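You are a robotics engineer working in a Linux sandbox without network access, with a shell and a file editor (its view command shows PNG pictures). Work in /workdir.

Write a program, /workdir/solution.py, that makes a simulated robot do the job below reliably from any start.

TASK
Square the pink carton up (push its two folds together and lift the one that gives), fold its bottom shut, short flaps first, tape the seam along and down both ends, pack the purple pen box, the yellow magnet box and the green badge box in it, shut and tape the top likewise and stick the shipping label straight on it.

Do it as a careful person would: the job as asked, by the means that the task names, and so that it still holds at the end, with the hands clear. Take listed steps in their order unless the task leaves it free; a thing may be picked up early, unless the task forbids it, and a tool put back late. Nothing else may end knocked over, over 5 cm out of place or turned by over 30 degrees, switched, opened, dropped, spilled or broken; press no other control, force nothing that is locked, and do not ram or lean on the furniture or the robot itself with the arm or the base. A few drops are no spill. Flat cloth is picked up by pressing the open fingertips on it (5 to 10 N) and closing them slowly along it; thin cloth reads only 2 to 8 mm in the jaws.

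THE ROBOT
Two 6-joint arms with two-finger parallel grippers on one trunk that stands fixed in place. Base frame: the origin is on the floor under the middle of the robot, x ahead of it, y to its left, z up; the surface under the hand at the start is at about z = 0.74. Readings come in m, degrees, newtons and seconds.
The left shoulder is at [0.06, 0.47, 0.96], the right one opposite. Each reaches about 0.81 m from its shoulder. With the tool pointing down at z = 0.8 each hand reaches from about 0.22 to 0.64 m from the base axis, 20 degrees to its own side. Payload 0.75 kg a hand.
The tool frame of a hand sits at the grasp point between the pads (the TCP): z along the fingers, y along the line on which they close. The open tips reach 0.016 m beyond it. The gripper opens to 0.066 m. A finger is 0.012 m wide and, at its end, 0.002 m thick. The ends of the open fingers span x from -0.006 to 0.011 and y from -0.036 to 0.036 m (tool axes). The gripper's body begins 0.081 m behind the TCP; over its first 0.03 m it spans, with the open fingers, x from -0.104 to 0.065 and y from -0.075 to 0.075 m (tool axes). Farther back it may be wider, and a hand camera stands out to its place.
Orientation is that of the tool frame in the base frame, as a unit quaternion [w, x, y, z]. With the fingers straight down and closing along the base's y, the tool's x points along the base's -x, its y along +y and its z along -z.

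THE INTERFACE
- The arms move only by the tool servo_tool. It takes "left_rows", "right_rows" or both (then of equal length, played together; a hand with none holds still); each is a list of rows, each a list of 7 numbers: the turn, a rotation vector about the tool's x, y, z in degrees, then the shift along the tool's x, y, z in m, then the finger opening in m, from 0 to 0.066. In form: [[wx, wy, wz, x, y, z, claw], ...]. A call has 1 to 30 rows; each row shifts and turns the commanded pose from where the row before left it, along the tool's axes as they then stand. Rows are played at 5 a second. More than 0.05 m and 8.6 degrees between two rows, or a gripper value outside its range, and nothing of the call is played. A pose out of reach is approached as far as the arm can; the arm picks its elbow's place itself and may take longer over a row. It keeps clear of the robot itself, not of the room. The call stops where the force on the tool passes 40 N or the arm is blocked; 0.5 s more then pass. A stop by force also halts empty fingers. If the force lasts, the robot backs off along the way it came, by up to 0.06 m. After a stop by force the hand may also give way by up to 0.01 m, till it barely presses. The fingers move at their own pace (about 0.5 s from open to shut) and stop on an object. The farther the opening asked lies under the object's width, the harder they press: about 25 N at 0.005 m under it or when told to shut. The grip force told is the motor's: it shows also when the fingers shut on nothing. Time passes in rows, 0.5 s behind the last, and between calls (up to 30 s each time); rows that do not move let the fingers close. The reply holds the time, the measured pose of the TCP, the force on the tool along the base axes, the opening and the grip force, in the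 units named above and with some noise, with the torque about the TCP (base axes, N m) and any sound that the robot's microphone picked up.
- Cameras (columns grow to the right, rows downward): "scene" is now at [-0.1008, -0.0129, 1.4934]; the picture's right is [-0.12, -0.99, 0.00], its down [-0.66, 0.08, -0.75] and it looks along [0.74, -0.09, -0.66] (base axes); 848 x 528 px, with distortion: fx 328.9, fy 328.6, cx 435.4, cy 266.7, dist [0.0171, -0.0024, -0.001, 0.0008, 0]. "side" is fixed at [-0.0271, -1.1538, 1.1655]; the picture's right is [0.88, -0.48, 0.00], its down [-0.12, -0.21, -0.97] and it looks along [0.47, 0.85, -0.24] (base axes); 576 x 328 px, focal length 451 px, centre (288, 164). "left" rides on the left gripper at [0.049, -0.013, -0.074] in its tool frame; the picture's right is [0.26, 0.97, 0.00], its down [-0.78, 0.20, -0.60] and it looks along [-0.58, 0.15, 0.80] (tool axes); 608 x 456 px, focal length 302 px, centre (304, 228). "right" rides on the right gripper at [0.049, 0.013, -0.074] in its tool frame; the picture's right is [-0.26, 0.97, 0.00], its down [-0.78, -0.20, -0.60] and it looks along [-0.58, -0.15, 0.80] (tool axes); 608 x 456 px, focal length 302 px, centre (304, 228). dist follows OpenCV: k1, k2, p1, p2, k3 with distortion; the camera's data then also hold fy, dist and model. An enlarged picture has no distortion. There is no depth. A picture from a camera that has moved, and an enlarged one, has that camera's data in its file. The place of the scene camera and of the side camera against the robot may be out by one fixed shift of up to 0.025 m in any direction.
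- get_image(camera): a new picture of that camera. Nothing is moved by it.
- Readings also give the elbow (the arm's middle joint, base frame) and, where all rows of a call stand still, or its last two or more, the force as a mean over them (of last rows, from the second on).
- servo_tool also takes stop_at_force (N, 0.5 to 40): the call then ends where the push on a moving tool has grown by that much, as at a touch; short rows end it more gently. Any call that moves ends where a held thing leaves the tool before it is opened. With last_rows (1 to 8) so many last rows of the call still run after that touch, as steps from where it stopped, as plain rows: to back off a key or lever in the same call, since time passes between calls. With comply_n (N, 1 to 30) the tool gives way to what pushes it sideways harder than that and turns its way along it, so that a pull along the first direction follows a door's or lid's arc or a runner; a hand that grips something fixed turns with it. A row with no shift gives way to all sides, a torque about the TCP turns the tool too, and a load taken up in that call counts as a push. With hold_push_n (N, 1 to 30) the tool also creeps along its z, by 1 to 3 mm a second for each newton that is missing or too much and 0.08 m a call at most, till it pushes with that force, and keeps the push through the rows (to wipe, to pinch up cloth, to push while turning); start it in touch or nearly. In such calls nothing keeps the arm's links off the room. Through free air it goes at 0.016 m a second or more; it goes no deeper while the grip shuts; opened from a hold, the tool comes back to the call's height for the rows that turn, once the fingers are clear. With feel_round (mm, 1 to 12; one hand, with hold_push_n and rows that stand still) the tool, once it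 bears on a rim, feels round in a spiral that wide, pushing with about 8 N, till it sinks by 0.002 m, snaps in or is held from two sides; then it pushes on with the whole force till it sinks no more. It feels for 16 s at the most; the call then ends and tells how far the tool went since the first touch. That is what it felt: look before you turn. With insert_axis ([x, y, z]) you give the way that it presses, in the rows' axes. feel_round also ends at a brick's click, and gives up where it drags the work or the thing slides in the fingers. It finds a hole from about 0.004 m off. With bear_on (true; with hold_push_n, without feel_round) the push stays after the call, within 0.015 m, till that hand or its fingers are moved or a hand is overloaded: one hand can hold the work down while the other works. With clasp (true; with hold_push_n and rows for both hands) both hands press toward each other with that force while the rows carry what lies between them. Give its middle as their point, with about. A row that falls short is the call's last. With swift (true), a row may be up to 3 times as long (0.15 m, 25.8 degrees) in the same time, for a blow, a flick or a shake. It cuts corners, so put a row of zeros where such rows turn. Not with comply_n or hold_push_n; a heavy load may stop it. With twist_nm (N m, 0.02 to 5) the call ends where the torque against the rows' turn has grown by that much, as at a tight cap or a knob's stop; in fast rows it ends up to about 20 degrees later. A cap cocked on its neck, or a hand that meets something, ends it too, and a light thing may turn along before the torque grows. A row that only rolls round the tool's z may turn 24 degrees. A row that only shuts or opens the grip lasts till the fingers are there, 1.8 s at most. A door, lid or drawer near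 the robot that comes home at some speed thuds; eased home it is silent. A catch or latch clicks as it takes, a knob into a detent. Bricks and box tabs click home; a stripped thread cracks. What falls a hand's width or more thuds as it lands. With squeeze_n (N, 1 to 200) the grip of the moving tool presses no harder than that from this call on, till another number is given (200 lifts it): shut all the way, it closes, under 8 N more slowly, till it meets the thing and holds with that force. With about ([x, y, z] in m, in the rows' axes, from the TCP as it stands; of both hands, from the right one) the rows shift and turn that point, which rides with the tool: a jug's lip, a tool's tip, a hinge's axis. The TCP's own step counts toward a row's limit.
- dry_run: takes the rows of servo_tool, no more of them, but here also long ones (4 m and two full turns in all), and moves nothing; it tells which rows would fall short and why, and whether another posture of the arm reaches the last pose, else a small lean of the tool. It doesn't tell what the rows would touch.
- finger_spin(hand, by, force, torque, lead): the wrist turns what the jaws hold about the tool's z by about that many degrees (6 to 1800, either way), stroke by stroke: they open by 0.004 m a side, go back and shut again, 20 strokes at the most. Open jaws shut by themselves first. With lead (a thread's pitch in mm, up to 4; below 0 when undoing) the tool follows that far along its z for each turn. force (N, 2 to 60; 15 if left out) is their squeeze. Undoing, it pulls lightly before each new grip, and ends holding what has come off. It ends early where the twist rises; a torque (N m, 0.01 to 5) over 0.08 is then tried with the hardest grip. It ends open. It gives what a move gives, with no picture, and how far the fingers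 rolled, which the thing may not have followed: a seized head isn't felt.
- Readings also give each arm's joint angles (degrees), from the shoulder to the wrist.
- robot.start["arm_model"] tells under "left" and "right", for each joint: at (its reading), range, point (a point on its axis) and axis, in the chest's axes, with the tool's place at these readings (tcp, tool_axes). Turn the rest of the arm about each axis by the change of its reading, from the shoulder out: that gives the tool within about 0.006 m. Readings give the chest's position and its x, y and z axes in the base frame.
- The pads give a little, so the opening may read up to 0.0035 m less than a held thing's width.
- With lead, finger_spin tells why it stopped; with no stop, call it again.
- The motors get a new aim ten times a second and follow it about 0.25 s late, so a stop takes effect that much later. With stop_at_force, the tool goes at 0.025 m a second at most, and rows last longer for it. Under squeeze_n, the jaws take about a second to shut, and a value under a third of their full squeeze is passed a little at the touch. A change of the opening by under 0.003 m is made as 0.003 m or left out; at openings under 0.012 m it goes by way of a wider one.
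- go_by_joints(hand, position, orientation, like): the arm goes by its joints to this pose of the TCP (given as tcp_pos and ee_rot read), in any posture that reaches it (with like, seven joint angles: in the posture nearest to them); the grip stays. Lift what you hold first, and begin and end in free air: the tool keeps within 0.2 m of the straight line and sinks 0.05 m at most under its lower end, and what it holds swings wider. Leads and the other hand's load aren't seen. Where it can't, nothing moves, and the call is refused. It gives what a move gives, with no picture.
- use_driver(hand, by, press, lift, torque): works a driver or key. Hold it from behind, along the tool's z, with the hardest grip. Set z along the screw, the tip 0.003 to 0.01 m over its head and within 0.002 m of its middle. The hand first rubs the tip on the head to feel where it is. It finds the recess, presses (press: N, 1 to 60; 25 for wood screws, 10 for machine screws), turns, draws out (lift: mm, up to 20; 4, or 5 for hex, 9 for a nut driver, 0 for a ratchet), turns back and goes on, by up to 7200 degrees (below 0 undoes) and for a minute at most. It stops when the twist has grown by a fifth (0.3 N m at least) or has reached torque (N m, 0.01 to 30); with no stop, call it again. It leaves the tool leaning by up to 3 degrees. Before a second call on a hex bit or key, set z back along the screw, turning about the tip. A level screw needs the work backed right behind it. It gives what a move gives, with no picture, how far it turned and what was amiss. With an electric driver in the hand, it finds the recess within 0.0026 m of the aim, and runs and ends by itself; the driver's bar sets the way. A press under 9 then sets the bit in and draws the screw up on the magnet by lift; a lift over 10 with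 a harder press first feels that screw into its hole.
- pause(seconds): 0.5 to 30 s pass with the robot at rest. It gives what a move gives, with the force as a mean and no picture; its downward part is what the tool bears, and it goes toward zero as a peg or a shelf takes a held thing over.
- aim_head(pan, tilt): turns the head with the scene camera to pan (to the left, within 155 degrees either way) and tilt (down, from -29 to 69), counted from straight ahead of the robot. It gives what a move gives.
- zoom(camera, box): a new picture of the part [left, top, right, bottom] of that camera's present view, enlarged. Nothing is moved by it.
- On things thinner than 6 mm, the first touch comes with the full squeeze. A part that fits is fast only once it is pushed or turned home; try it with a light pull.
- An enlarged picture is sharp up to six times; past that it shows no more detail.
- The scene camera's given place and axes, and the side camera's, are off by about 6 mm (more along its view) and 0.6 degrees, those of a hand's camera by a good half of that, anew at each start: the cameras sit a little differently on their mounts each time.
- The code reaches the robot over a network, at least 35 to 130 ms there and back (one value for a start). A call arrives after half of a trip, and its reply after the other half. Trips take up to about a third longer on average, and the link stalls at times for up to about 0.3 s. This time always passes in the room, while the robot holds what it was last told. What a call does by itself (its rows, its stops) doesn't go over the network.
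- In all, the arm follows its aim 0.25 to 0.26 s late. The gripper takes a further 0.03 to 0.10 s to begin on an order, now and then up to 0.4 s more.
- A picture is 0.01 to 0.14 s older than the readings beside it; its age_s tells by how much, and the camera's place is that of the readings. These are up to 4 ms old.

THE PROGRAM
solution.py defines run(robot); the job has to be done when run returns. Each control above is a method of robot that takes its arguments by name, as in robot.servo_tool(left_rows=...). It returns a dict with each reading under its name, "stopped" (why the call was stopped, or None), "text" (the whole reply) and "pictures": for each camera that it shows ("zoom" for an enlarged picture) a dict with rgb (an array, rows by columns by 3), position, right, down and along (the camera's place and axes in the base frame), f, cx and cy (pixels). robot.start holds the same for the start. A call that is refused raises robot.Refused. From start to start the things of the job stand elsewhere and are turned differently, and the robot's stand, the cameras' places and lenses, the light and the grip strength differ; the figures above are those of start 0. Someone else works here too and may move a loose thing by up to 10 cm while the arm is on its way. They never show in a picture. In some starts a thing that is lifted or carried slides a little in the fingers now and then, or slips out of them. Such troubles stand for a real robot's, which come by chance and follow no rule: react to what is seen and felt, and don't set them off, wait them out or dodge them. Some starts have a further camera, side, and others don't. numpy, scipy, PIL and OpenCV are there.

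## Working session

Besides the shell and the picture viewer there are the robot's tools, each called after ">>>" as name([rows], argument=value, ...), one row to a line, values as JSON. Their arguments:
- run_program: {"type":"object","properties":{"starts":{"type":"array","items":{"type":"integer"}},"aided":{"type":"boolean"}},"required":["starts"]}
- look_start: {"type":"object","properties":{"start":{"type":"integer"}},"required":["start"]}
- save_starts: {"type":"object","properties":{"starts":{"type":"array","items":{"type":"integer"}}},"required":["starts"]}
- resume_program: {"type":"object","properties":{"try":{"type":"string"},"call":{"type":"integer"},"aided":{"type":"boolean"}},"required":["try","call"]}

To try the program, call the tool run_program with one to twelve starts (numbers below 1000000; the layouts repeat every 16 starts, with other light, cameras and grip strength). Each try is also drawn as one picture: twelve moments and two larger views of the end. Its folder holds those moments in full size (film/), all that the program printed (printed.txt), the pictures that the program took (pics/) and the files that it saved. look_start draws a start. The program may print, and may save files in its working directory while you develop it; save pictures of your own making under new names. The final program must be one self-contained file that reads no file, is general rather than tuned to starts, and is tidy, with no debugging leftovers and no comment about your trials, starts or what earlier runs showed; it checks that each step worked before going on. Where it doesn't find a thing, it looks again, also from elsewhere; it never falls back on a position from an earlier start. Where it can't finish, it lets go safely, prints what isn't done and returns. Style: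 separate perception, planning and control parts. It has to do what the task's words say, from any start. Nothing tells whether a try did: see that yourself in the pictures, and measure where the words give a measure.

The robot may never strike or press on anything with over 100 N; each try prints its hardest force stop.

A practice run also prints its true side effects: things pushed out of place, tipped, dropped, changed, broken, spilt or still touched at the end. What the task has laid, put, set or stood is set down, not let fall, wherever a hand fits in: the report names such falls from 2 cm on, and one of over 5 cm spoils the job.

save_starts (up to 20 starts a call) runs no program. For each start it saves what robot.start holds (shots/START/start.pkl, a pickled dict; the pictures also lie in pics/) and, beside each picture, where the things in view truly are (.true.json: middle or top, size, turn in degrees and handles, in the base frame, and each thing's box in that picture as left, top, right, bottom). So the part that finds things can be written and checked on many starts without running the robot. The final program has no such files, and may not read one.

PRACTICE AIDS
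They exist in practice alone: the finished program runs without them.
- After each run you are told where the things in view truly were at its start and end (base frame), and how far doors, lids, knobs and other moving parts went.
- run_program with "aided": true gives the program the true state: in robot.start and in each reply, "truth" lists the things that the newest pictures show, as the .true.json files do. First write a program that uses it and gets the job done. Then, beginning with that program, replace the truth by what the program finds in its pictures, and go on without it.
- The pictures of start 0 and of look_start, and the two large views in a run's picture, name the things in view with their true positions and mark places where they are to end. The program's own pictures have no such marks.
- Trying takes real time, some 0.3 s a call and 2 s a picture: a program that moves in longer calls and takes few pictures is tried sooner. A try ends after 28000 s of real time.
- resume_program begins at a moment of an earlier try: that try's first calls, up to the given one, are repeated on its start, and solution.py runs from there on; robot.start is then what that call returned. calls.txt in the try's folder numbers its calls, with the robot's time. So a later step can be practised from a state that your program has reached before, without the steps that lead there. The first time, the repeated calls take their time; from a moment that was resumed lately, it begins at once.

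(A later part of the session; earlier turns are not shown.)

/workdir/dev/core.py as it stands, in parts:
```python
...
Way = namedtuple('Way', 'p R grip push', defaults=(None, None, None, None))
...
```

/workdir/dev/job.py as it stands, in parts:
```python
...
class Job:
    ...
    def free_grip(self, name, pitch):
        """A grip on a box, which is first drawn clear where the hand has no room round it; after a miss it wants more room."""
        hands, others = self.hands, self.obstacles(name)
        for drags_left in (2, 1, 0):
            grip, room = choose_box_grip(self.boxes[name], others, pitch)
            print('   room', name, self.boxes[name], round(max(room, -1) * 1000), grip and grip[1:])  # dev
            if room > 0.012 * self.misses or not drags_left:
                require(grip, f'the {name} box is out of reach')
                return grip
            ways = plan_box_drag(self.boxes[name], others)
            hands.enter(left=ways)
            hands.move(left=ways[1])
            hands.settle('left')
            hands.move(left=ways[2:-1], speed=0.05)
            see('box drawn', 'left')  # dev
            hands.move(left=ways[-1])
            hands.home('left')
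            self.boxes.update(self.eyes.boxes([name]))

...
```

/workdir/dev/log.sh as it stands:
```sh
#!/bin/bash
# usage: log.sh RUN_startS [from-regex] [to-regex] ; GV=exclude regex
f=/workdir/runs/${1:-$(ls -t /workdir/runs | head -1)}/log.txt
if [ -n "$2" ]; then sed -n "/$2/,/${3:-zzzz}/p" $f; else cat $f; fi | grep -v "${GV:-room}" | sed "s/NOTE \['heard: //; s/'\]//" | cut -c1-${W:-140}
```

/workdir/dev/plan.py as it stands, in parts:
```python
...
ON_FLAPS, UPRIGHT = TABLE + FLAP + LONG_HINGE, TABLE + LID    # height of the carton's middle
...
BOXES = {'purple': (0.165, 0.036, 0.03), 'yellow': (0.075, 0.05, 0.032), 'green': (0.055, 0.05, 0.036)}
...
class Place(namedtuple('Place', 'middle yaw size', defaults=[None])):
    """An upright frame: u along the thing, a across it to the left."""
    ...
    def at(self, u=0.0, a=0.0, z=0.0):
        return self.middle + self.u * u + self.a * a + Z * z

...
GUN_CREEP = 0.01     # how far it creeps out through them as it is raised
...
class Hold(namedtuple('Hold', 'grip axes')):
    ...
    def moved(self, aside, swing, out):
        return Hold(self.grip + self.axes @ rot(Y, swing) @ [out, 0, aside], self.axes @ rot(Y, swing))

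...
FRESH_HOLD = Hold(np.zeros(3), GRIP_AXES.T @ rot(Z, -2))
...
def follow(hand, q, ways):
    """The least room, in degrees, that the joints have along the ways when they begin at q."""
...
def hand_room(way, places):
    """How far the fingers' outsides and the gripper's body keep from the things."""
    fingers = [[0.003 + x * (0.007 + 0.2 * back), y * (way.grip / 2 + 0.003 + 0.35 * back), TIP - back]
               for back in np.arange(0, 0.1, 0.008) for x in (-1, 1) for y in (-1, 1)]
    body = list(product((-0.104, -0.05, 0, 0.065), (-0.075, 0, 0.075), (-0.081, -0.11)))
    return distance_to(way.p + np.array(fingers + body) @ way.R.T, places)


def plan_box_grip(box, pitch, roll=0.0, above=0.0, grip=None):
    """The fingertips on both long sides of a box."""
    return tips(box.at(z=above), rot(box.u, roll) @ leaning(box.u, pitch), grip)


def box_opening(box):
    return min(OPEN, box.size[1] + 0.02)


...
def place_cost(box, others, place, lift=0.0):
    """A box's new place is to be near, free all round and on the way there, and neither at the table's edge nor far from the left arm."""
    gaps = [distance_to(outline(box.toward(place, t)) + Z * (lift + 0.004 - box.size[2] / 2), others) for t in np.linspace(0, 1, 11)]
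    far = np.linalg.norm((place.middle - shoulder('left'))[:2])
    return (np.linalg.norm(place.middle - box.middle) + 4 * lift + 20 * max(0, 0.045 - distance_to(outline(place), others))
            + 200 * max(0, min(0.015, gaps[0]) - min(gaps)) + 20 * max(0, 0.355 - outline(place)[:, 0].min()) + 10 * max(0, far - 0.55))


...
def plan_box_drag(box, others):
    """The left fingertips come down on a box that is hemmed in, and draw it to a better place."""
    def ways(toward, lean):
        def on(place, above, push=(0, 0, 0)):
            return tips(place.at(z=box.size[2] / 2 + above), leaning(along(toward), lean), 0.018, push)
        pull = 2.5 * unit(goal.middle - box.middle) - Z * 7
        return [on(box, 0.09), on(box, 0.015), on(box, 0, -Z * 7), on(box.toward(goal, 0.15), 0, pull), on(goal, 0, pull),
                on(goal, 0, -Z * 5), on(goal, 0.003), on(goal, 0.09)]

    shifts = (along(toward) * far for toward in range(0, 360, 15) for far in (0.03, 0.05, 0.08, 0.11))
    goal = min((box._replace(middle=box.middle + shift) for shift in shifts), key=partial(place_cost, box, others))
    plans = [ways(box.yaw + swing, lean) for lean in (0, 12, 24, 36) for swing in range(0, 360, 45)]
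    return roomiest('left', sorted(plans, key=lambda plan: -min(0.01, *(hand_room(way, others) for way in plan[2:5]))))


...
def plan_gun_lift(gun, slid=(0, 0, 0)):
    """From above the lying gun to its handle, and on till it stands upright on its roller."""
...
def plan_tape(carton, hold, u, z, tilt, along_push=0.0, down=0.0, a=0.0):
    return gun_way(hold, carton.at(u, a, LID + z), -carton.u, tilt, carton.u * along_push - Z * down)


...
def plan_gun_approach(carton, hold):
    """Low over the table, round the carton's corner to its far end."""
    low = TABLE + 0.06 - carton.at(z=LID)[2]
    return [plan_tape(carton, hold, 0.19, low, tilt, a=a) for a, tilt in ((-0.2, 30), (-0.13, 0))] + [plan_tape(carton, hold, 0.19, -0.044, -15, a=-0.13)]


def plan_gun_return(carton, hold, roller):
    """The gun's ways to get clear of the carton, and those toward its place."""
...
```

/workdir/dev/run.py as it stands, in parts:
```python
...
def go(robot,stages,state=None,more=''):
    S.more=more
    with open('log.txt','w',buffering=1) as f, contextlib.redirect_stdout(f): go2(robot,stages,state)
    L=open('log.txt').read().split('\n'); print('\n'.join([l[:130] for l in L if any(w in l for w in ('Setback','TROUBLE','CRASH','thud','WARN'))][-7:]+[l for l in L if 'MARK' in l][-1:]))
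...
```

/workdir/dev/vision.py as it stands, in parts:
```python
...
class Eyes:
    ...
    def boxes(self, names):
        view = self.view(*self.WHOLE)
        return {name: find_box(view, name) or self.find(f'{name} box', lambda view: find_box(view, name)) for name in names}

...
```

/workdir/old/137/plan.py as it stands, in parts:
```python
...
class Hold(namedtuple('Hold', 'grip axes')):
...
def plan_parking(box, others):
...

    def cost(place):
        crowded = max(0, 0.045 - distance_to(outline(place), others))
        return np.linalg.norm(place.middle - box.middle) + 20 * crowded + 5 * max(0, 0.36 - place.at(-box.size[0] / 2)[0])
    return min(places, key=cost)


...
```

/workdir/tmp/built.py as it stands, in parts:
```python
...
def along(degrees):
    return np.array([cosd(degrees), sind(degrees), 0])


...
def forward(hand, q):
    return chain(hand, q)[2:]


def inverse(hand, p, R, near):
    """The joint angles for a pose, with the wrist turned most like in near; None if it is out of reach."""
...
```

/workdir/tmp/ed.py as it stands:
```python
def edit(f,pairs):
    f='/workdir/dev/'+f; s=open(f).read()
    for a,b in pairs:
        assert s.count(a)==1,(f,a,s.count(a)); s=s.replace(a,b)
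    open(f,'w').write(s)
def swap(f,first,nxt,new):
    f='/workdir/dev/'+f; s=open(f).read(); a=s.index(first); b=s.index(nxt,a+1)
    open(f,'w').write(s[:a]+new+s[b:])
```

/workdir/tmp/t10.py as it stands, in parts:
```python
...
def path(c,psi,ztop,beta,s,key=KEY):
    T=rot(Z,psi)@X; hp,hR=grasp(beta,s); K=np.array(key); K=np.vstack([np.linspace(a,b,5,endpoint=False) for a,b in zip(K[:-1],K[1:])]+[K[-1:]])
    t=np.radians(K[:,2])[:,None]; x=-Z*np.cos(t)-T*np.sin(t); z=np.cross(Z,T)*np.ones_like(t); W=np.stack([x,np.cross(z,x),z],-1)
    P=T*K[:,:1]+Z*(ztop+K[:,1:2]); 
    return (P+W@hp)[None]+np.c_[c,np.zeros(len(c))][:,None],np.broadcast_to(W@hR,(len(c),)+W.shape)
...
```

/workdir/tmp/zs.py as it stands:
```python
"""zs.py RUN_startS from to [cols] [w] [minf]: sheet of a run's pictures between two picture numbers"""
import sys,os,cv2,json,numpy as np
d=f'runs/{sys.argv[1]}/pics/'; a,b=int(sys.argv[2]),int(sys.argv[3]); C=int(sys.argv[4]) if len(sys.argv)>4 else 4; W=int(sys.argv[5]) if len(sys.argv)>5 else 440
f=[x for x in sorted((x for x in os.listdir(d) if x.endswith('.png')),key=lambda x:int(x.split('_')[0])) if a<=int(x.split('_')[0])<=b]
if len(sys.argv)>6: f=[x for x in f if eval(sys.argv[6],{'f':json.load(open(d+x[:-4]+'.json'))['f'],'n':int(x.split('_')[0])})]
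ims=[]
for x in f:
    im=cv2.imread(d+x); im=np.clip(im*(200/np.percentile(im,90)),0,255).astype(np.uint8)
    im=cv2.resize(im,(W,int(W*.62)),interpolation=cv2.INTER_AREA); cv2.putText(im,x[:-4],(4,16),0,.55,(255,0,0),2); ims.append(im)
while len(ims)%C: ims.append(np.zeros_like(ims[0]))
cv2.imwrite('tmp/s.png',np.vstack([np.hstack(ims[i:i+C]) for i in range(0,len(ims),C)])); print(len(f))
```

>>> resume_program(try="144_start116", call=86, aided=true)

```text
start 116: the program ran to its end; ended at 242 s after 122 calls; force stops 1, the hardest at 46 N; side effects: none; picture: runs/146_start116/film.png
truly, at the start (base frame, m): pink carton middle [0.41, -0.113, 0.742], turned -78.0 degrees; purple pen box middle [0.503, 0.227, 0.755], turned -177.0 degrees; pink carton inside top [0.366, -0.122, 0.828], turned -78.0 degrees; yellow magnet box middle [0.338, 0.079, 0.756], turned 107.0 degrees; green badge box middle [0.449, 0.088, 0.758], turned -108.0 degrees; shipping label middle [0.609, 0.097, 0.815], turned -92.0 degrees; pink carton left wall middle [0.403, -0.078, 0.749], turned to 2.0 degrees (shut 90.0, open 0.0); pink carton front bottom flap middle [0.318, -0.132, 0.742], turned to 0.0 degrees (shut 90.0, open 0.0); pink carton left bottom flap middle [0.315, -0.097, 0.749], turned to 0.0 degrees (shut 90.0, open 0.0); pink carton back wall middle [0.444, -0.279, 0.752], turned to 178.0 degrees (shut 90.0, open 0.0); pink carton back bottom flap middle [0.352, -0.298, 0.752], turned to 0.0 degrees (shut 90.0, open 0.0); pink carton left top flap middle [0.491, -0.06, 0.749], turned to 0.0 degrees (shut 90.0, open 0.0); pink carton front top flap middle [0.502, -0.094, 0.742], turned to 0.0 degrees (shut 90.0, open 0.0); pink carton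 back top flap middle [0.536, -0.26, 0.752], turned to 0.0 degrees (shut 90.0, open 0.0); label feeder middle [0.635, 0.096, 0.777], turned -92.0 degrees; teal tape gun middle [0.494, -0.516, 0.769], turned 10.0 degrees
truly, at the end (base frame, m): pink carton middle [0.41, -0.113, 0.742], turned -78.0 degrees; purple pen box middle [0.568, 0.269, 0.755], turned 165.0 degrees; pink carton inside top [0.366, -0.122, 0.828], turned -78.0 degrees; yellow magnet box middle [0.425, 0.372, 0.756], turned 166.0 degrees; green badge box middle [0.403, 0.272, 0.758], turned -15.0 degrees; shipping label middle [0.609, 0.097, 0.815], turned -92.0 degrees; teal tape gun middle [0.494, -0.516, 0.769], turned 10.0 degrees; pink carton back bottom flap middle [0.352, -0.298, 0.752], turned to 0.0 degrees (shut 90.0, open 0.0); pink carton back wall middle [0.444, -0.279, 0.752], turned to 178.0 degrees (shut 90.0, open 0.0)
truly, parts that move: pink carton left wall turns from 90 (shut) to 0 (open) degrees: 2 at the start, 2 to 2 on the way, 2 at the end; pink carton front bottom flap turns from 90 (shut) to 0 (open) degrees: 0 at the start, 0 to 0 on the way, 0 at the end; pink carton left bottom flap turns from 90 (shut) to 0 (open) degrees: 0 at the start, 0 to 0 on the way, 0 at the end; pink carton back wall turns from 90 (shut) to 0 (open) degrees: 178 at the start, 178 to 178 on the way, 178 at the end; pink carton back bottom flap turns from 90 (shut) to 0 (open) degrees: 0 at the start, 0 to 0 on the way, 0 at the end; pink carton left top flap turns from 90 (shut) to 0 (open) degrees: 0 at the start, 0 to 0 on the way, 0 at the end; pink carton front top flap turns from 90 (shut) to 0 (open) degrees: 0 at the start, 0 to 0 on the way, 0 at the end; pink carton back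 top flap turns from 90 (shut) to 0 (open) degrees: 0 at the start, 0 to 0 on the way, 0 at the end
MARK clear_table call 122 t 242
```

```bash
cd /workdir; GV=zzz W=200 dev/log.sh 146_start116 "front" | cut -c1-190; grep -n -i "stop" runs/146_start116/calls.txt runs/144_start116/calls.txt | head -5; sed -n 70,88p runs/144_start116/calls.txt | awk '{printf "%s:%s ", $1, $4}'; ls runs/146_start116/pics | grep png | tail -12 | tr '\n' ' '
```

```text
   front 0.4 label Place(middle=array([0.604, 0.098, 0.815]), yaw=-0.9453041455167153, size=None) gun Place(middle=array([ 0.641, -0.538,  0.769]), yaw=9.061632604148013, size=None)
MARK survey call 67 t 164
   room purple Place(middle=array([0.591, 0.193, 0.755]), yaw=2.3596408119208974, size=[0.165, 0.036, 0.03]) -4 (0, -10)
   box drawn     L [557 231 771] miss [ 2  3 -2] F [ 3 -2  0] gap 17.9 call 74
   room purple Place(middle=array([0.561, 0.231, 0.755]), yaw=3.0148259681047165, size=[0.165, 0.036, 0.03]) 18 (0, 0)
   box purple Place(middle=array([0.561, 0.231, 0.755]), yaw=3.0148259681047307, size=[0.165, 0.036, 0.03]) again [-1. -1.  0.] 0 0 0
   box gripped   L [559 231 751] miss [-2  0 -2] F [-1  0  1] gap 35.3 call 85
   room green Place(middle=array([0.446, 0.088, 0.758]), yaw=69.83036289726684, size=[0.055, 0.05, 0.036]) 35 (0, 0)
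   box green Place(middle=array([0.446, 0.088, 0.758]), yaw=-110.16963710273319, size=[0.055, 0.05, 0.036]) again [-0. -1.  0.] 2 0 0
   box gripped   L [445  89 753] miss [-1  1 -3] F [-1  1  1] gap 49.0 call 100
   room yellow Place(middle=array([0.335, 0.079, 0.756]), yaw=-73.11077428770542, size=[0.075, 0.05, 0.032]) 74 (0, 0)
   box yellow Place(middle=array([0.335, 0.079, 0.756]), yaw=-73.11077428770542, size=[0.075, 0.05, 0.032]) again [-0.  0.  0.] 1 0 0
   box gripped   L [333  80 751] miss [-2  1 -3] F [0 0 1] gap 49.3 call 115
MARK clear_table call 122 t 242
70:zoom 71:go_by_joints 72:servo_tool 73:servo_tool 74:go_by_joints 75:zoom 76:go_by_joints 77:servo_tool 78:servo_tool 79:servo_tool 80:servo_tool 81:zoom 82:servo_tool 83:go_by_joints 84:servo_tool 85:servo_tool 86:go_by_joints 87:zoom 88:go_by_joints 175_zoom.png 176_zoom.png 177_zoom.png 178_zoom.png 179_zoom.png 190_zoom.png 196_zoom.png 206_zoom.png 213_zoom.png 223_zoom.png 229_zoom.png 240_zoom.png 
```

```bash
cd /workdir; python3 - <<'E'
import sys; sys.path.insert(0,'tmp')
from ed import edit
edit('job.py',[("room > 0.012 * self.misses","room > 0.003 + 0.01 * self.misses")])
E
cat > solution.py <<'E'
import sys; sys.path.insert(0,'/workdir/dev')
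from run import *
def drags(j):
    for name in ('green','yellow','purple'):
        j.boxes=j.eyes.boxes(BOXES); j.misses=30
        j.free_grip(name,0)
    j.misses=0
def run(robot): go(robot,['survey',drags,'clear_table'])
E
```

```text
(no output)
```

>>> run_program(starts=[8,15], aided=true)

```text
start 8: the program ran to its end; ended at 191 s after 151 calls; force stops 0; side effects: none; picture: runs/147_start8/film.png
truly, at the start (base frame, m): pink carton middle [0.447, -0.131, 0.742], turned -60.0 degrees; purple pen box middle [0.394, 0.109, 0.755], turned -106.0 degrees; pink carton inside top [0.408, -0.154, 0.828], turned -60.0 degrees; yellow magnet box middle [0.588, 0.238, 0.756], turned 145.0 degrees; green badge box middle [0.549, 0.103, 0.758], turned 163.0 degrees; shipping label middle [0.643, 0.091, 0.815], turned -87.0 degrees; pink carton front bottom flap middle [0.366, -0.179, 0.742], turned to 0.0 degrees (shut 90.0, open 0.0); pink carton back bottom flap middle [0.451, -0.325, 0.752], turned to 0.0 degrees (shut 90.0, open 0.0); pink carton left bottom flap middle [0.351, -0.146, 0.749], turned to 0.0 degrees (shut 90.0, open 0.0); pink carton back wall middle [0.532, -0.278, 0.752], turned to 178.0 degrees (shut 90.0, open 0.0); pink carton left wall middle [0.429, -0.101, 0.749], turned to 2.0 degrees (shut 90.0, open 0.0); pink carton right bottom flap middle [0.472, -0.354, 0.745], turned to -0.0 degrees (shut 90.0, open 0.0); pink carton right wall middle [0.55, -0.309, 0.745], turned to 2.0 degrees (shut 90.0, open 0.0); pink carton front top flap middle [0.528, -0.084, 0.742], turned to 0.0 degrees (shut 90.0, open 0.0); pink carton left top flap middle [0.507, -0.056, 0.749], turned to 0.0 degrees (shut 90.0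, open 0.0); pink carton back top flap middle [0.613, -0.231, 0.752], turned to 0.0 degrees (shut 90.0, open 0.0)
truly, at the end (base frame, m): pink carton middle [0.447, -0.131, 0.742], turned -60.0 degrees; purple pen box middle [0.503, 0.375, 0.755], turned -15.0 degrees; pink carton inside top [0.408, -0.154, 0.828], turned -60.0 degrees; yellow magnet box middle [0.538, 0.256, 0.756], turned 145.0 degrees; green badge box middle [0.404, 0.274, 0.758], turned 165.0 degrees; shipping label middle [0.643, 0.091, 0.815], turned -87.0 degrees; teal tape gun middle [0.494, -0.516, 0.769], turned 10.0 degrees; pink carton back bottom flap middle [0.451, -0.325, 0.752], turned to 0.0 degrees (shut 90.0, open 0.0); pink carton right bottom flap middle [0.472, -0.354, 0.745], turned to -0.0 degrees (shut 90.0, open 0.0); pink carton back wall middle [0.532, -0.278, 0.752], turned to 178.0 degrees (shut 90.0, open 0.0); pink carton right wall middle [0.55, -0.309, 0.745], turned to 2.0 degrees (shut 90.0, open 0.0)
truly, parts that move: pink carton front bottom flap turns from 90 (shut) to 0 (open) degrees: 0 at the start, 0 to 0 on the way, 0 at the end; pink carton back bottom flap turns from 90 (shut) to 0 (open) degrees: 0 at the start, 0 to 0 on the way, 0 at the end; pink carton left bottom flap turns from 90 (shut) to 0 (open) degrees: 0 at the start, 0 to 0 on the way, 0 at the end; pink carton back wall turns from 90 (shut) to 0 (open) degrees: 178 at the start, 178 to 178 on the way, 178 at the end; pink carton left wall turns from 90 (shut) to 0 (open) degrees: 2 at the start, 2 to 2 on the way, 2 at the end; pink carton right bottom flap turns from 90 (shut) to 0 (open) degrees: -0 at the start, -0 to -0 on the way, -0 at the end; pink carton right wall turns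 from 90 (shut) to 0 (open) degrees: 2 at the start, 2 to 2 on the way, 2 at the end; pink carton front top flap turns from 90 (shut) to 0 (open) degrees: 0 at the start, 0 to 0 on the way, 0 at the end
MARK clear_table call 151 t 191

start 15: the program ran to its end; ended at 218 s after 166 calls; force stops 0; side effects: none; picture: runs/147_start15/film.png
truly, at the start (base frame, m): pink carton middle [0.47, -0.105, 0.742], turned -90.0 degrees; purple pen box middle [0.453, 0.189, 0.755], turned 16.0 degrees; pink carton inside top [0.425, -0.105, 0.828], turned -90.0 degrees; yellow magnet box middle [0.379, 0.06, 0.756], turned 91.0 degrees; green badge box middle [0.477, 0.059, 0.758], turned 7.0 degrees; shipping label middle [0.6, 0.12, 0.815], turned -90.0 degrees; pink carton back bottom flap middle [0.376, -0.275, 0.752], turned to 0.0 degrees (shut 90.0, open 0.0); pink carton front bottom flap middle [0.376, -0.105, 0.742], turned to 0.0 degrees (shut 90.0, open 0.0); pink carton left bottom flap middle [0.38, -0.07, 0.749], turned to 0.0 degrees (shut 90.0, open 0.0); pink carton back wall middle [0.47, -0.275, 0.752], turned to 178.0 degrees (shut 90.0, open 0.0); pink carton right bottom flap middle [0.38, -0.31, 0.745], turned to -0.0 degrees (shut 90.0, open 0.0); pink carton left wall middle [0.47, -0.07, 0.749], turned to 2.0 degrees (shut 90.0, open 0.0); pink carton right wall middle [0.47, -0.31, 0.745], turned to 2.0 degrees (shut 90.0, open 0.0); pink carton back top flap middle [0.564, -0.275, 0.752], turned to 0.0 degrees (shut 90.0, open 0.0); pink carton front top flap middle [0.564, -0.105, 0.742], turned to 0.0 degrees (shut 90.0, open 0.0); pink carton left top flap middle [0.56, -0.07, 0.749], turned to 0.0 degrees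 (shut 90.0, open 0.0)
truly, at the end (base frame, m): pink carton middle [0.47, -0.105, 0.742], turned -90.0 degrees; purple pen box middle [0.48, 0.269, 0.755], turned -15.0 degrees; pink carton inside top [0.425, -0.105, 0.828], turned -90.0 degrees; yellow magnet box middle [0.574, 0.348, 0.756], turned 165.0 degrees; green badge box middle [0.48, 0.372, 0.758], turned -15.0 degrees; shipping label middle [0.6, 0.12, 0.815], turned -90.0 degrees; teal tape gun middle [0.494, -0.516, 0.769], turned 10.0 degrees; pink carton right bottom flap middle [0.38, -0.31, 0.745], turned to -0.0 degrees (shut 90.0, open 0.0); pink carton back bottom flap middle [0.376, -0.275, 0.752], turned to 0.0 degrees (shut 90.0, open 0.0); pink carton right wall middle [0.47, -0.31, 0.745], turned to 2.0 degrees (shut 90.0, open 0.0); pink carton back wall middle [0.47, -0.275, 0.752], turned to 178.0 degrees (shut 90.0, open 0.0)
truly, parts that move: pink carton back bottom flap turns from 90 (shut) to 0 (open) degrees: 0 at the start, 0 to 0 on the way, 0 at the end; pink carton front bottom flap turns from 90 (shut) to 0 (open) degrees: 0 at the start, 0 to 0 on the way, 0 at the end; pink carton left bottom flap turns from 90 (shut) to 0 (open) degrees: 0 at the start, 0 to 0 on the way, 0 at the end; pink carton back wall turns from 90 (shut) to 0 (open) degrees: 178 at the start, 178 to 178 on the way, 178 at the end; pink carton right bottom flap turns from 90 (shut) to 0 (open) degrees: -0 at the start, -0 to -0 on the way, -0 at the end; pink carton left wall turns from 90 (shut) to 0 (open) degrees: 2 at the start, 2 to 2 on the way, 2 at the end; pink carton right wall turns from 90 (shut) to 0 (open) degrees: 2 at the start, 2 to 2 on the way, 2 at the end; pink carton back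 top flap turns from 90 (shut) to 0 (open) degrees: 0 at the start, 0 to 0 on the way, 0 at the end
MARK clear_table call 166 t 218
```

```bash
cd /workdir; for s in 8 15; do GV="gripped\|again" W=200 dev/log.sh 147_start$s "MARK survey" | sed 's/Place(middle=array(//' | cut -c1-150; done; sed -n 1,200p runs/144_start119/printed.txt | cut -c1-170
```

```text
MARK survey call 63 t 64
   room green [0.546, 0.101, 0.758]), yaw=-15.78644512035126, size=[0.055, 0.05, 0.036]) 10 (8, 0)
   box drawn     L [507 173 777] miss [ 2  3 -2] F [ 2 -3  1] gap 18.1 call 70
   room green [0.51 , 0.174, 0.758]), yaw=-15.460261900571709, size=[0.055, 0.05, 0.036]) 26 (0, 0)
   box drawn     L [490 147 777] miss [-4 -1 -2] F [-2  2  0] gap 17.9 call 79
   room green [0.494, 0.145, 0.758]), yaw=-16.204558447821142, size=[0.055, 0.05, 0.036]) 40 (0, 0)
   room yellow [0.584, 0.236, 0.756]), yaw=-34.437993397341366, size=[0.075, 0.05, 0.032]) 34 (0, 0)
   box drawn     L [554 246 771] miss [-1  2 -4] F [ 4 -1 -1] gap 17.9 call 89
   room yellow [0.56 , 0.245, 0.756]), yaw=-35.01550028857466, size=[0.075, 0.05, 0.032]) 38 (0, 0)
   box drawn     L [528 254 771] miss [-3  1 -4] F [ 2 -1 -1] gap 17.9 call 98
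   room yellow [0.534, 0.253, 0.756]), yaw=-34.99833629728754, size=[0.075, 0.05, 0.032]) 38 (0, 0)
   room purple [0.39 , 0.107, 0.755]), yaw=74.37624844966348, size=[0.165, 0.036, 0.03]) 32 (0, 0)
   box drawn     L [400 140 770] miss [ 2  4 -3] F [ 2 -3 -1] gap 18.1 call 108
   room purple [0.402, 0.139, 0.755]), yaw=75.64603041452762, size=[0.165, 0.036, 0.03]) 21 (0, 0)
   box drawn     L [403 174 770] miss [ 0  5 -3] F [ 1 -3  0] gap 17.9 call 117
   room purple [0.406, 0.172, 0.755]), yaw=76.19627655129727, size=[0.165, 0.036, 0.03]) 25 (0, 0)
MARK drags call 120 t 150
   room purple [0.406, 0.172, 0.755]), yaw=76.33341688922565, size=[0.165, 0.036, 0.03]) 25 (0, 0)
   room green [0.495, 0.144, 0.758]), yaw=-16.457045866255484, size=[0.055, 0.05, 0.036]) 40 (0, 0)
MARK clear_table call 151 t 191
MARK survey call 63 t 67
   room green [0.482, 0.06 , 0.758]), yaw=6.894409440083024, size=[0.055, 0.05, 0.036]) 7 (8, 0)
   box drawn     L [470 115 776] miss [ 1  7 -3] F [ 2 -3  0] gap 18.2 call 70
   room green [0.474, 0.112, 0.758]), yaw=6.9745289560870845, size=[0.055, 0.05, 0.036]) 19 (0, 0)
   box drawn     L [473  83 776] miss [-1  1 -3] F [-2  3  0] gap 18.2 call 79
   room green [0.475, 0.082, 0.758]), yaw=6.757117638674714, size=[0.055, 0.05, 0.036]) 28 (0, 0)
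   room yellow [0.384, 0.061, 0.756]), yaw=89.32244179544898, size=[0.075, 0.05, 0.032]) 19 (0, 0)
   box drawn     L [394  98 771] miss [ 2  8 -4] F [ 1 -1 -2] gap 18.2 call 89
   room yellow [0.401, 0.095, 0.756]), yaw=-89.21270119489392, size=[0.075, 0.05, 0.032]) 4 (0, 0)
   box drawn     L [373  84 771] miss [-2  3 -4] F [-1  0 -1] gap 18.2 call 98
   room yellow [0.376, 0.079, 0.756]), yaw=-89.2334162662732, size=[0.075, 0.05, 0.032]) 26 (0, 0)
   room purple [0.458, 0.19 , 0.755]), yaw=16.49873293687571, size=[0.165, 0.036, 0.03]) 37 (0, 0)
   box drawn     L [452 223 769] miss [ 2  4 -4] F [ 3 -1 -2] gap 18.2 call 108
   room purple [0.458, 0.221, 0.755]), yaw=17.15915745494243, size=[0.165, 0.036, 0.03]) 37 (0, 0)
   box drawn     L [481 247 770] miss [ 2  5 -3] F [1 0 0] gap 18.2 call 117
   room purple [0.484, 0.245, 0.755]), yaw=17.990699992393857, size=[0.165, 0.036, 0.03]) 33 (0, 0)
MARK drags call 120 t 155
   room purple [0.484, 0.245, 0.755]), yaw=18.096711585176706, size=[0.165, 0.036, 0.03]) 33 (0, 0)
   room green [0.475, 0.082, 0.758]), yaw=6.323638570505381, size=[0.055, 0.05, 0.036]) 28 (0, 0)
   room yellow [0.376, 0.079, 0.756]), yaw=-88.83716239465635, size=[0.075, 0.05, 0.032]) 56 (0, 0)
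MARK clear_table call 166 t 218
Setback: the tape gun has slid in the fingers
Setback: the right arm does not reach [ 0.451 -0.372  0.99 ]
Setback: the tape gun is not to be seen
Setback: the tape gun has slid in the fingers
Setback: the purple box has moved
Setback: stopped in row 8 (left hand): the held thing left the tool; the commanded pose is now the measured one
Setback: the tape has torn
Setback: the tape gun has slid in the fingers
Setback: the tape has torn
Setback: stopped in row 4 (right hand): the held thing left the tool; the commanded pose is now the measured one
Setback: stopped in row 5 (right hand): the force on the tool passed its limit at 50 N (the readings are from after the stop); the commanded pose is now the measured one
Setback: the tape gun has slid in the fingers
The carton is packed, taped and labelled.
```

```bash
cd /workdir; python3 - <<'E'
import sys; sys.path.insert(0,'tmp')
from ed import edit
edit('plan.py',[('''    shifts = (along(toward) * far for toward in range(0, 360, 15) for far in (0.03, 0.05, 0.08, 0.11))
    goal = min((box._replace(middle=box.middle + shift) for shift in shifts), key=partial(place_cost, box, others))
''','''    def cost(place):
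        return place_cost(box, others, place) - 40 * min(0.025, hand_room(plan_box_grip(place, 0, grip=box_opening(box)), others))

    goal = min((box._replace(middle=box.middle + along(toward) * far) for toward in range(0, 360, 15) for far in (0.03, 0.05, 0.08, 0.11)), key=cost)
''')])
E
python3 tmp/park.py 150 | grep -o "DRAG[^|]*|[^|]*|" | cut -c1-150; wc -l runs/144_start119/calls.txt; ls runs/144_start119/pics | grep -c png; ls runs/144_start119/pics | grep png | sort -n | tr '\n' ' ' | sed 's/_zoom.png//g; s/.png//g'
```

```text
DRAG p room -15 by [-40.  69.] hand 11 joints 15 | p room 46 (0, 0) -> [0.56 0.27] lift 0.055 gap 75 |
DRAG y room -2 by [ 0. 80.] hand 25 joints 34 | y room 58 (0, 0) -> [0.46 0.37] lift 0.055 gap 48 |
DRAG y room -5 by [  0. 110.] hand 19 joints 25 | y room 73 (0, 0) -> [0.44 0.37] lift 0.055 gap 48 |
DRAG p room -6 by [  8. -29.] hand 13 joints 32 | p room 16 (0, 0) -> [0.46 0.35] lift 0.055 gap 49 |
DRAG p room -8 by [48. 13.] hand 11 joints 29 | p room 35 (0, 0) -> [0.54 0.27] lift 0.055 gap 51 |
DRAG p room -3 by [13. 48.] hand 19 joints 31 | p room 37 (0, 0) -> [0.46 0.27] lift 0.055 gap 51 |
DRAG p room -8 by [-13.  48.] hand 10 joints 20 | p room 32 (0, 0) -> [0.52 0.27] lift 0.055 gap 51 |
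DRAG p room -3 by [-78.  78.] hand 15 joints 16 | p room 26 (0, 0) -> [0.44 0.37] lift 0.055 gap 61 |
DRAG p room -15 by [21. 77.] hand 13 joints 18 | p room 43 (0, 0) -> [0.56 0.27] lift 0.055 gap 51 |
DRAG p room -5 by [48. 13.] hand 15 joints 24 | p room 30 (0, 0) -> [0.48 0.3 ] lift 0.055 gap 53 |
DRAG p room -19 by [-21.  77.] hand 19 joints 13 | p room 45 (0, 0) -> [0.56 0.3 ] lift 0.055 gap 67 |
DRAG y room -3 by [-21.  77.] hand 16 joints 30 | y room 52 (0, 0) -> [0.4 0.4] lift 0.055 gap 55 |
DRAG p room -1 by [15. 26.] hand 19 joints 29 | p room 16 (0, 0) -> [0.46 0.35] lift 0.055 gap 49 |
DRAG p room -9 by [-25.  43.] hand 10 joints 24 | p room 30 (0, 0) -> [0.52 0.37] lift 0.055 gap 45 |
DRAG p room -12 by [-13.  48.] hand 11 joints 22 | p room 27 (0, 0) -> [0.54 0.32] lift 0.055 gap 51 |
DRAG p room -4 by [57. 57.] hand 10 joints 19 | p room 53 (0, 0) -> [0.58 0.3 ] lift 0.055 gap 50 |
DRAG p room -5 by [25. 43.] hand 12 joints 33 | p room 26 (0, 0) -> [0.44 0.27] lift 0.055 gap 109 |
DRAG p room -10 by [-69.  40.] hand 15 joints 12 | p room 43 (0, 0) -> [0.56 0.3 ] lift 0.055 gap 52 |
1194 runs/144_start119/calls.txt
252
000_left 000_right 000_scene 000_side 004_scene 005 008 011 013 015 018 020 022 025 027 032 035 037 039 042 044 046 049 051 054 059_left 061 062 067_right 069 070 071 072 073 074 081 093 100 111 118 129 130 131 143 144 179 194 195 196 197 198 199 214 226 227 240 248 253 260 261 263 272 287 288 289 290 291 299 303 310 311 313 322 329 336 344 355 360 363 366 370 390 391 392 393 396_scene 397 401_right 406_right 411_right 416_right 421_scene 422 423 424 425 442 443 450 454 461 462 464 472 480 487 495 498 502 516 517 518 519 527 531 537 538 540 549 555 562 604 605 609_right 611 612 613 614 615 630 631 632 645 646 647 654 659 660 666 675 676 677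 678 684 693 694 700 709 710 711 712 718 727 728 729 730 731 732 733 746 757 758 770 777 781 788 789 791 799 806 813 820 837 852 853 854 855 866 870 876 877 879 887 902 903 904 905 913 917 923 924 926 935 954 955 956 957 965 970 976 977 979 987 1000 1001 1002 1003 1015 1023 1027 1033 1034 1036 1044 1058 1059 1060 1061 1069 1073 1079 1080 1082 1090 1098 1106 1109 1123 1124 1125 1126 1134 1138 1144 1145 1148 1156 1162 1169 1172 1209 1210 1214_right 1216 1217 1218 1228 1249 1250 1265 1266 1267 
```

```bash
cd /workdir; python3 tmp/zs.py 144_start119 322 470 5 360
```

```text
31
```

View /workdir/tmp/s.png

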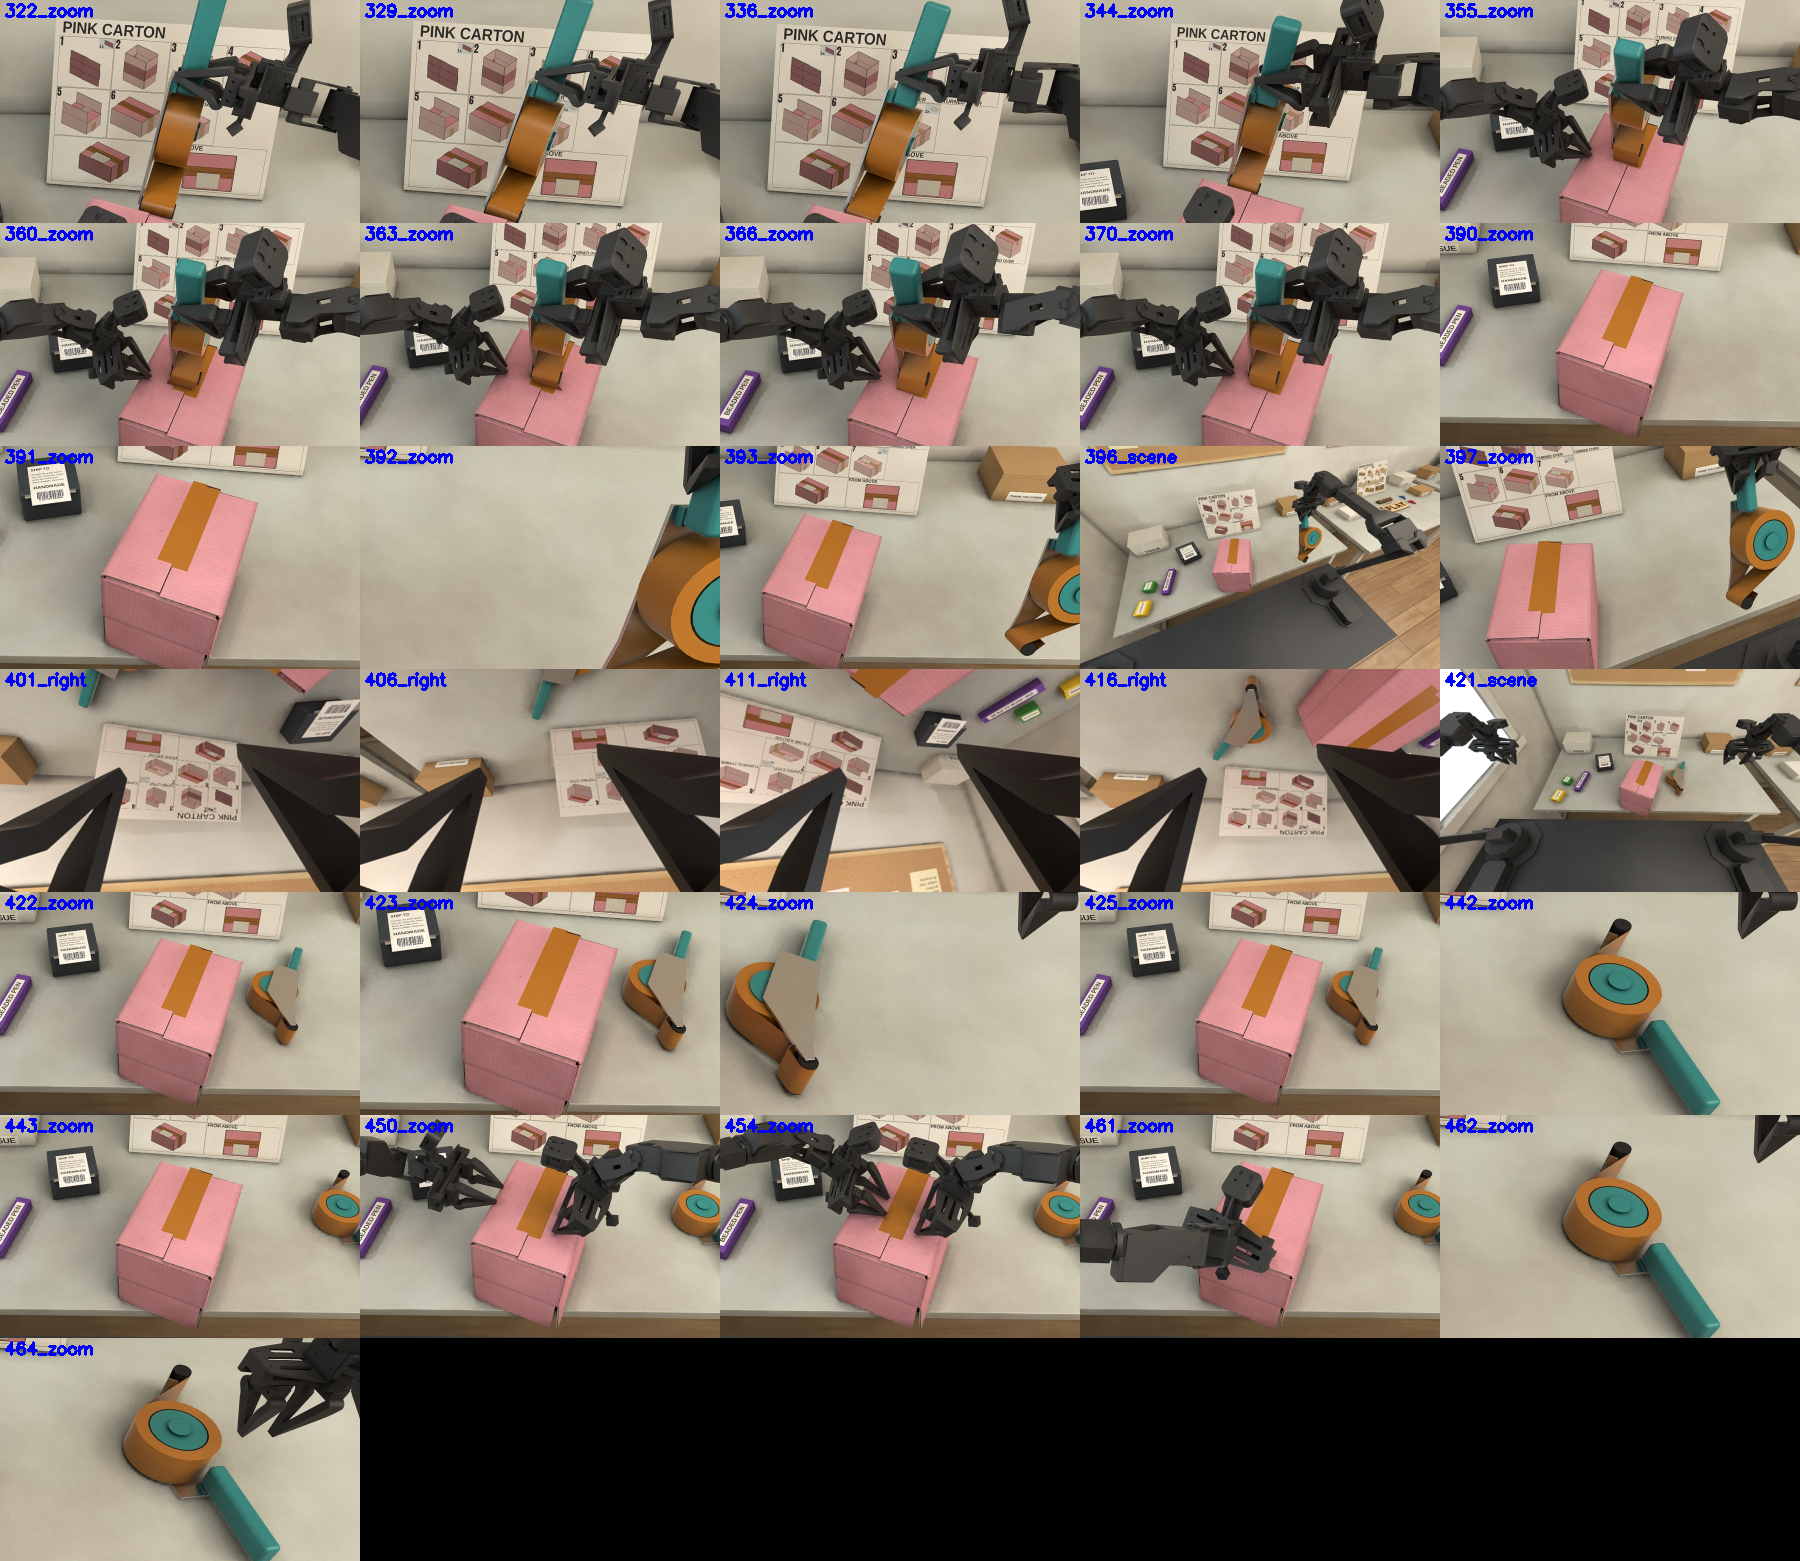

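```bash
cd /workdir; cat > tmp/ret.py <<'E'
import sys; sys.path.insert(0,'/workdir/dev')
from plan import *
place=Place(np.array([0.642,-0.538,0.769]),9.2)
def start(c,hold,u,z,tilt):
    down,up=plan_gun_lift(place)
    q=inverse('right',down[0].p,down[0].R,np.array([-11,10,105,-170,-60,-10.]))
    for w in down+up+plan_gun_approach(c,FRESH_HOLD)+[plan_tape(c,FRESH_HOLD,.156,-.03,-30),plan_tape(c,FRESH_HOLD,.1,.012,15),plan_tape(c,FRESH_HOLD,u,z,tilt)]:
        q=inverse('right',w.p,w.R,q)
    return q
if __name__=='__main__':
  for H in (ON_FLAPS,UPRIGHT):
    c=Place(np.array([0.4,-0.105,H]),-23)
    for tag,(u,z,tilt) in dict(far=(.156,-.03,-30),top0=(.1,.04,12),top=(-.04,.04,30),near=(-.136,-.05,40)).items():
        for aside,out in ((0,0),(0,.03),(0,.06),(.03,0),(-.02,0)):
            row=[]
            for swing in (-30,-20,-10,0,10,20,30):
                hold=FRESH_HOLD.moved(aside,swing,out); q=start(c,hold,u,z,tilt); p,R=forward('right',q)
                down,up=plan_gun_lift(place._replace(middle=place.at(-GUN_CREEP)),hold.slid)
                clear,back=plan_gun_return(c,hold,p+R@hold.roller)
                r=[follow('right',q,[Way(p,R)]+w) for w in (clear,clear+back+up[-1:],clear+back+up[::-1]+down[::-1])]
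                row.append('%3d%4d%4d'%tuple(r))
            print(round(H,2),tag.ljust(5),f'{aside:5}',f'{out:4}',' |'.join(row))
E
python3 tmp/ret.py
```

```text
0.88 far       0    0  13  -9  -9 | 19   0   0 | 25   9   2 | 28  20   2 | 28  23   2 | 28  23   2 | 27  23   2
0.88 far       0 0.03  14  -8  -8 | 20   0   0 | 26  10   2 | 28  21   2 | 28  24   2 | 28  24   2 | 24  24   2
0.88 far       0 0.06  15  -8  -8 | 20   1   1 | 26  11   2 | 28  22   2 | 28  25   2 | 28  25   2 | 21  21   2
0.88 far    0.03    0  17  -7  -7 | 23   2   2 | 28  12   2 | 28  23   2 | 28  26   2 | 28  26   2 | 21  21   2
0.88 far   -0.02    0  10 -10 -10 | 16  -1  -1 | 23   7   2 | 28  18   2 | 28  21   2 | 28  21   2 | 28  21   2
0.88 top0      0    0  20  -9  -9 | 33   0   0 | 34   9   2 | 42  20   2 | 34  23   2 | 28  23   2 | 26  23   2
0.88 top0      0 0.03  20  -8  -8 | 34   0   0 | 40  10   2 | 40  21   2 | 29  24   2 | 26  24   2 | 25  24   2
0.88 top0      0 0.06  21  -8  -8 | 25   1   1 | 42  11   2 | 39  22   2 | 31  25   2 | 24  24   2 | 24  24   2
0.88 top0   0.03    0  25  -7  -7 | 29   2   2 | 38  12   2 | 40  23   2 | 32  26   2 | 26  26   2 | 25  25   2
0.88 top0  -0.02    0  24 -10 -10 | 33  -1  -1 | 33   7   2 | 42  18   2 | 34  21   2 | 29  21   2 | 27  21   2
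0.88 top       0    0  20  -9  -9 | 34   0   0 | 32   9   2 | 23  20   2 |  7   7   2 |-47-309-309 |-30-303-303
0.88 top       0 0.03  21  -8  -8 | 34   0   0 | 30  10   2 | 19  19   2 |  2   2   2 | -1-306-306 |-36-307-307
0.88 top       0 0.06  22  -8  -8 | 26   1   1 | 27  11   2 | 16  16   2 | -3  -3  -3 |-40-306-306 | -1-304-304
0.88 top    0.03    0  24  -7  -7 | 29   2   2 | 32  12   2 | 22  22   2 |  6   6   2 |-30-309-309 |-45-304-304
0.88 top   -0.02    0  30 -10 -10 | 34  -1  -1 | 33   7   2 | 23  18   2 |  7   7   2 |-40-308-308 |-22-305-305
0.88 near      0    0  11  -9  -9 | 35   0   0 | 34   9   2 | 25  20   2 | 23  19   2 | 25  10   2 | 23-306-306
0.88 near      0 0.03  12  -8  -8 | 36   0   0 | 30  10   2 | 23  21   2 | 25  16   2 | 24   5   2 | 22-304-304
0.88 near      0 0.06  13  -8  -8 | 19   1   1 | 26  11   2 | 18  13   2 | 22-308-308 | 23-306-306 | 21-304-304
0.88 near   0.03    0  15  -7  -7 | 21   2   2 | 33  12   2 | 23  23   2 | 21  18   2 | 26  10   2 | 23-307-307
0.88 near  -0.02    0  22 -10 -10 | 32  -1  -1 | 34   7   2 | 25  18   2 | 25  19   2 | 25  10   2 | 22-305-305
0.79 far       0    0   6  -9  -9 | 13   0   0 | 21   9   2 | 21  20   2 | 21  21   2 | 21  21   2 | 21  21   2
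0.79 far       0 0.03   7  -8  -8 | 13   0   0 | 21  10   2 | 21  21   2 | 21  21   2 | 21  21   2 | 21  21   2
0.79 far       0 0.06   7  -8  -8 | 14   1   1 | 21  11   2 | 21  21   2 | 21  21   2 | 21  21   2 | 21  21   2
0.79 far    0.03    0  10  -7  -7 | 17   2   2 | 21  12   2 | 21  21   2 | 21  21   2 | 21  21   2 | 21  21   2
0.79 far   -0.02    0   3 -10 -10 | 11  -1  -1 | 18   7   2 | 21  18   2 | 21  21   2 | 21  21   2 | 21  21   2
0.79 top0      0    0  12  -9  -9 | 27   0   0 | 34   9   2 | 42  20   2 | 36  23   2 | 30  23   2 | 23  23   2
0.79 top0      0 0.03  12  -8  -8 | 31   0   0 | 40  10   2 | 40  21   2 | 32  24   2 | 26  24   2 | 23  23   2
0.79 top0      0 0.06  13  -8  -8 | 18   1   1 | 43  11   2 | 40  22   2 | 33  25   2 | 23  23   2 | 22  22   2
0.79 top0   0.03    0  16  -7  -7 | 22   2   2 | 40  12   2 | 41  23   2 | 35  26   2 | 28  26   2 | 22  22   2
0.79 top0  -0.02    0  14 -10 -10 | 25  -1  -1 | 31   7   2 | 42  18   2 | 36  21   2 | 30  21   2 | 24  21   2
0.79 top       0    0  12  -9  -9 | 31   0   0 | 37   9   2 | 37  20   2 | 24  23   2 | 13  10   2 |  6 -35 -35
0.79 top       0 0.03  12  -8  -8 | 35   0   0 | 40  10   2 | 34  21   2 | 18  18   2 |  2   2   2 | -6-304-304
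0.79 top       0 0.06  13  -8  -8 | 19   1   1 | 41  11   2 | 29  22   2 | 12  12   2 |-32 -40 -40 |-28-304-304
0.79 top    0.03    0  16  -7  -7 | 22   2   2 | 38  12   2 | 38  23   2 | 23  23   2 | 11  10   2 |  0 -37 -37
0.79 top   -0.02    0  17 -10 -10 | 29  -1  -1 | 37   7   2 | 38  18   2 | 24  21   2 | 13  11   2 |  6 -42 -42
0.79 near      0    0   4  -9  -9 | 19   0   0 | 28   9   2 | 39  20   2 | 32  23   2 | 29  23   2 | 26   9   2
0.79 near      0 0.03   5  -8  -8 | 19   0   0 | 29  10   2 | 36  21   2 | 31  24   2 | 28  20   2 | 26   0   0
0.79 near      0 0.06   6  -8  -8 | 13   1   1 | 39  11   2 | 34  22   2 | 30  16   2 | 26 -26 -26 | 25-304-304
0.79 near   0.03    0   8  -7  -7 | 15   2   2 | 33  12   2 | 38  23   2 | 30  26   2 | 29  24   2 | 26   8   2
0.79 near  -0.02    0   7 -10 -10 | 15  -1  -1 | 25   7   2 | 37  18   2 | 33  21   2 | 28  21   2 | 26  10   2
```

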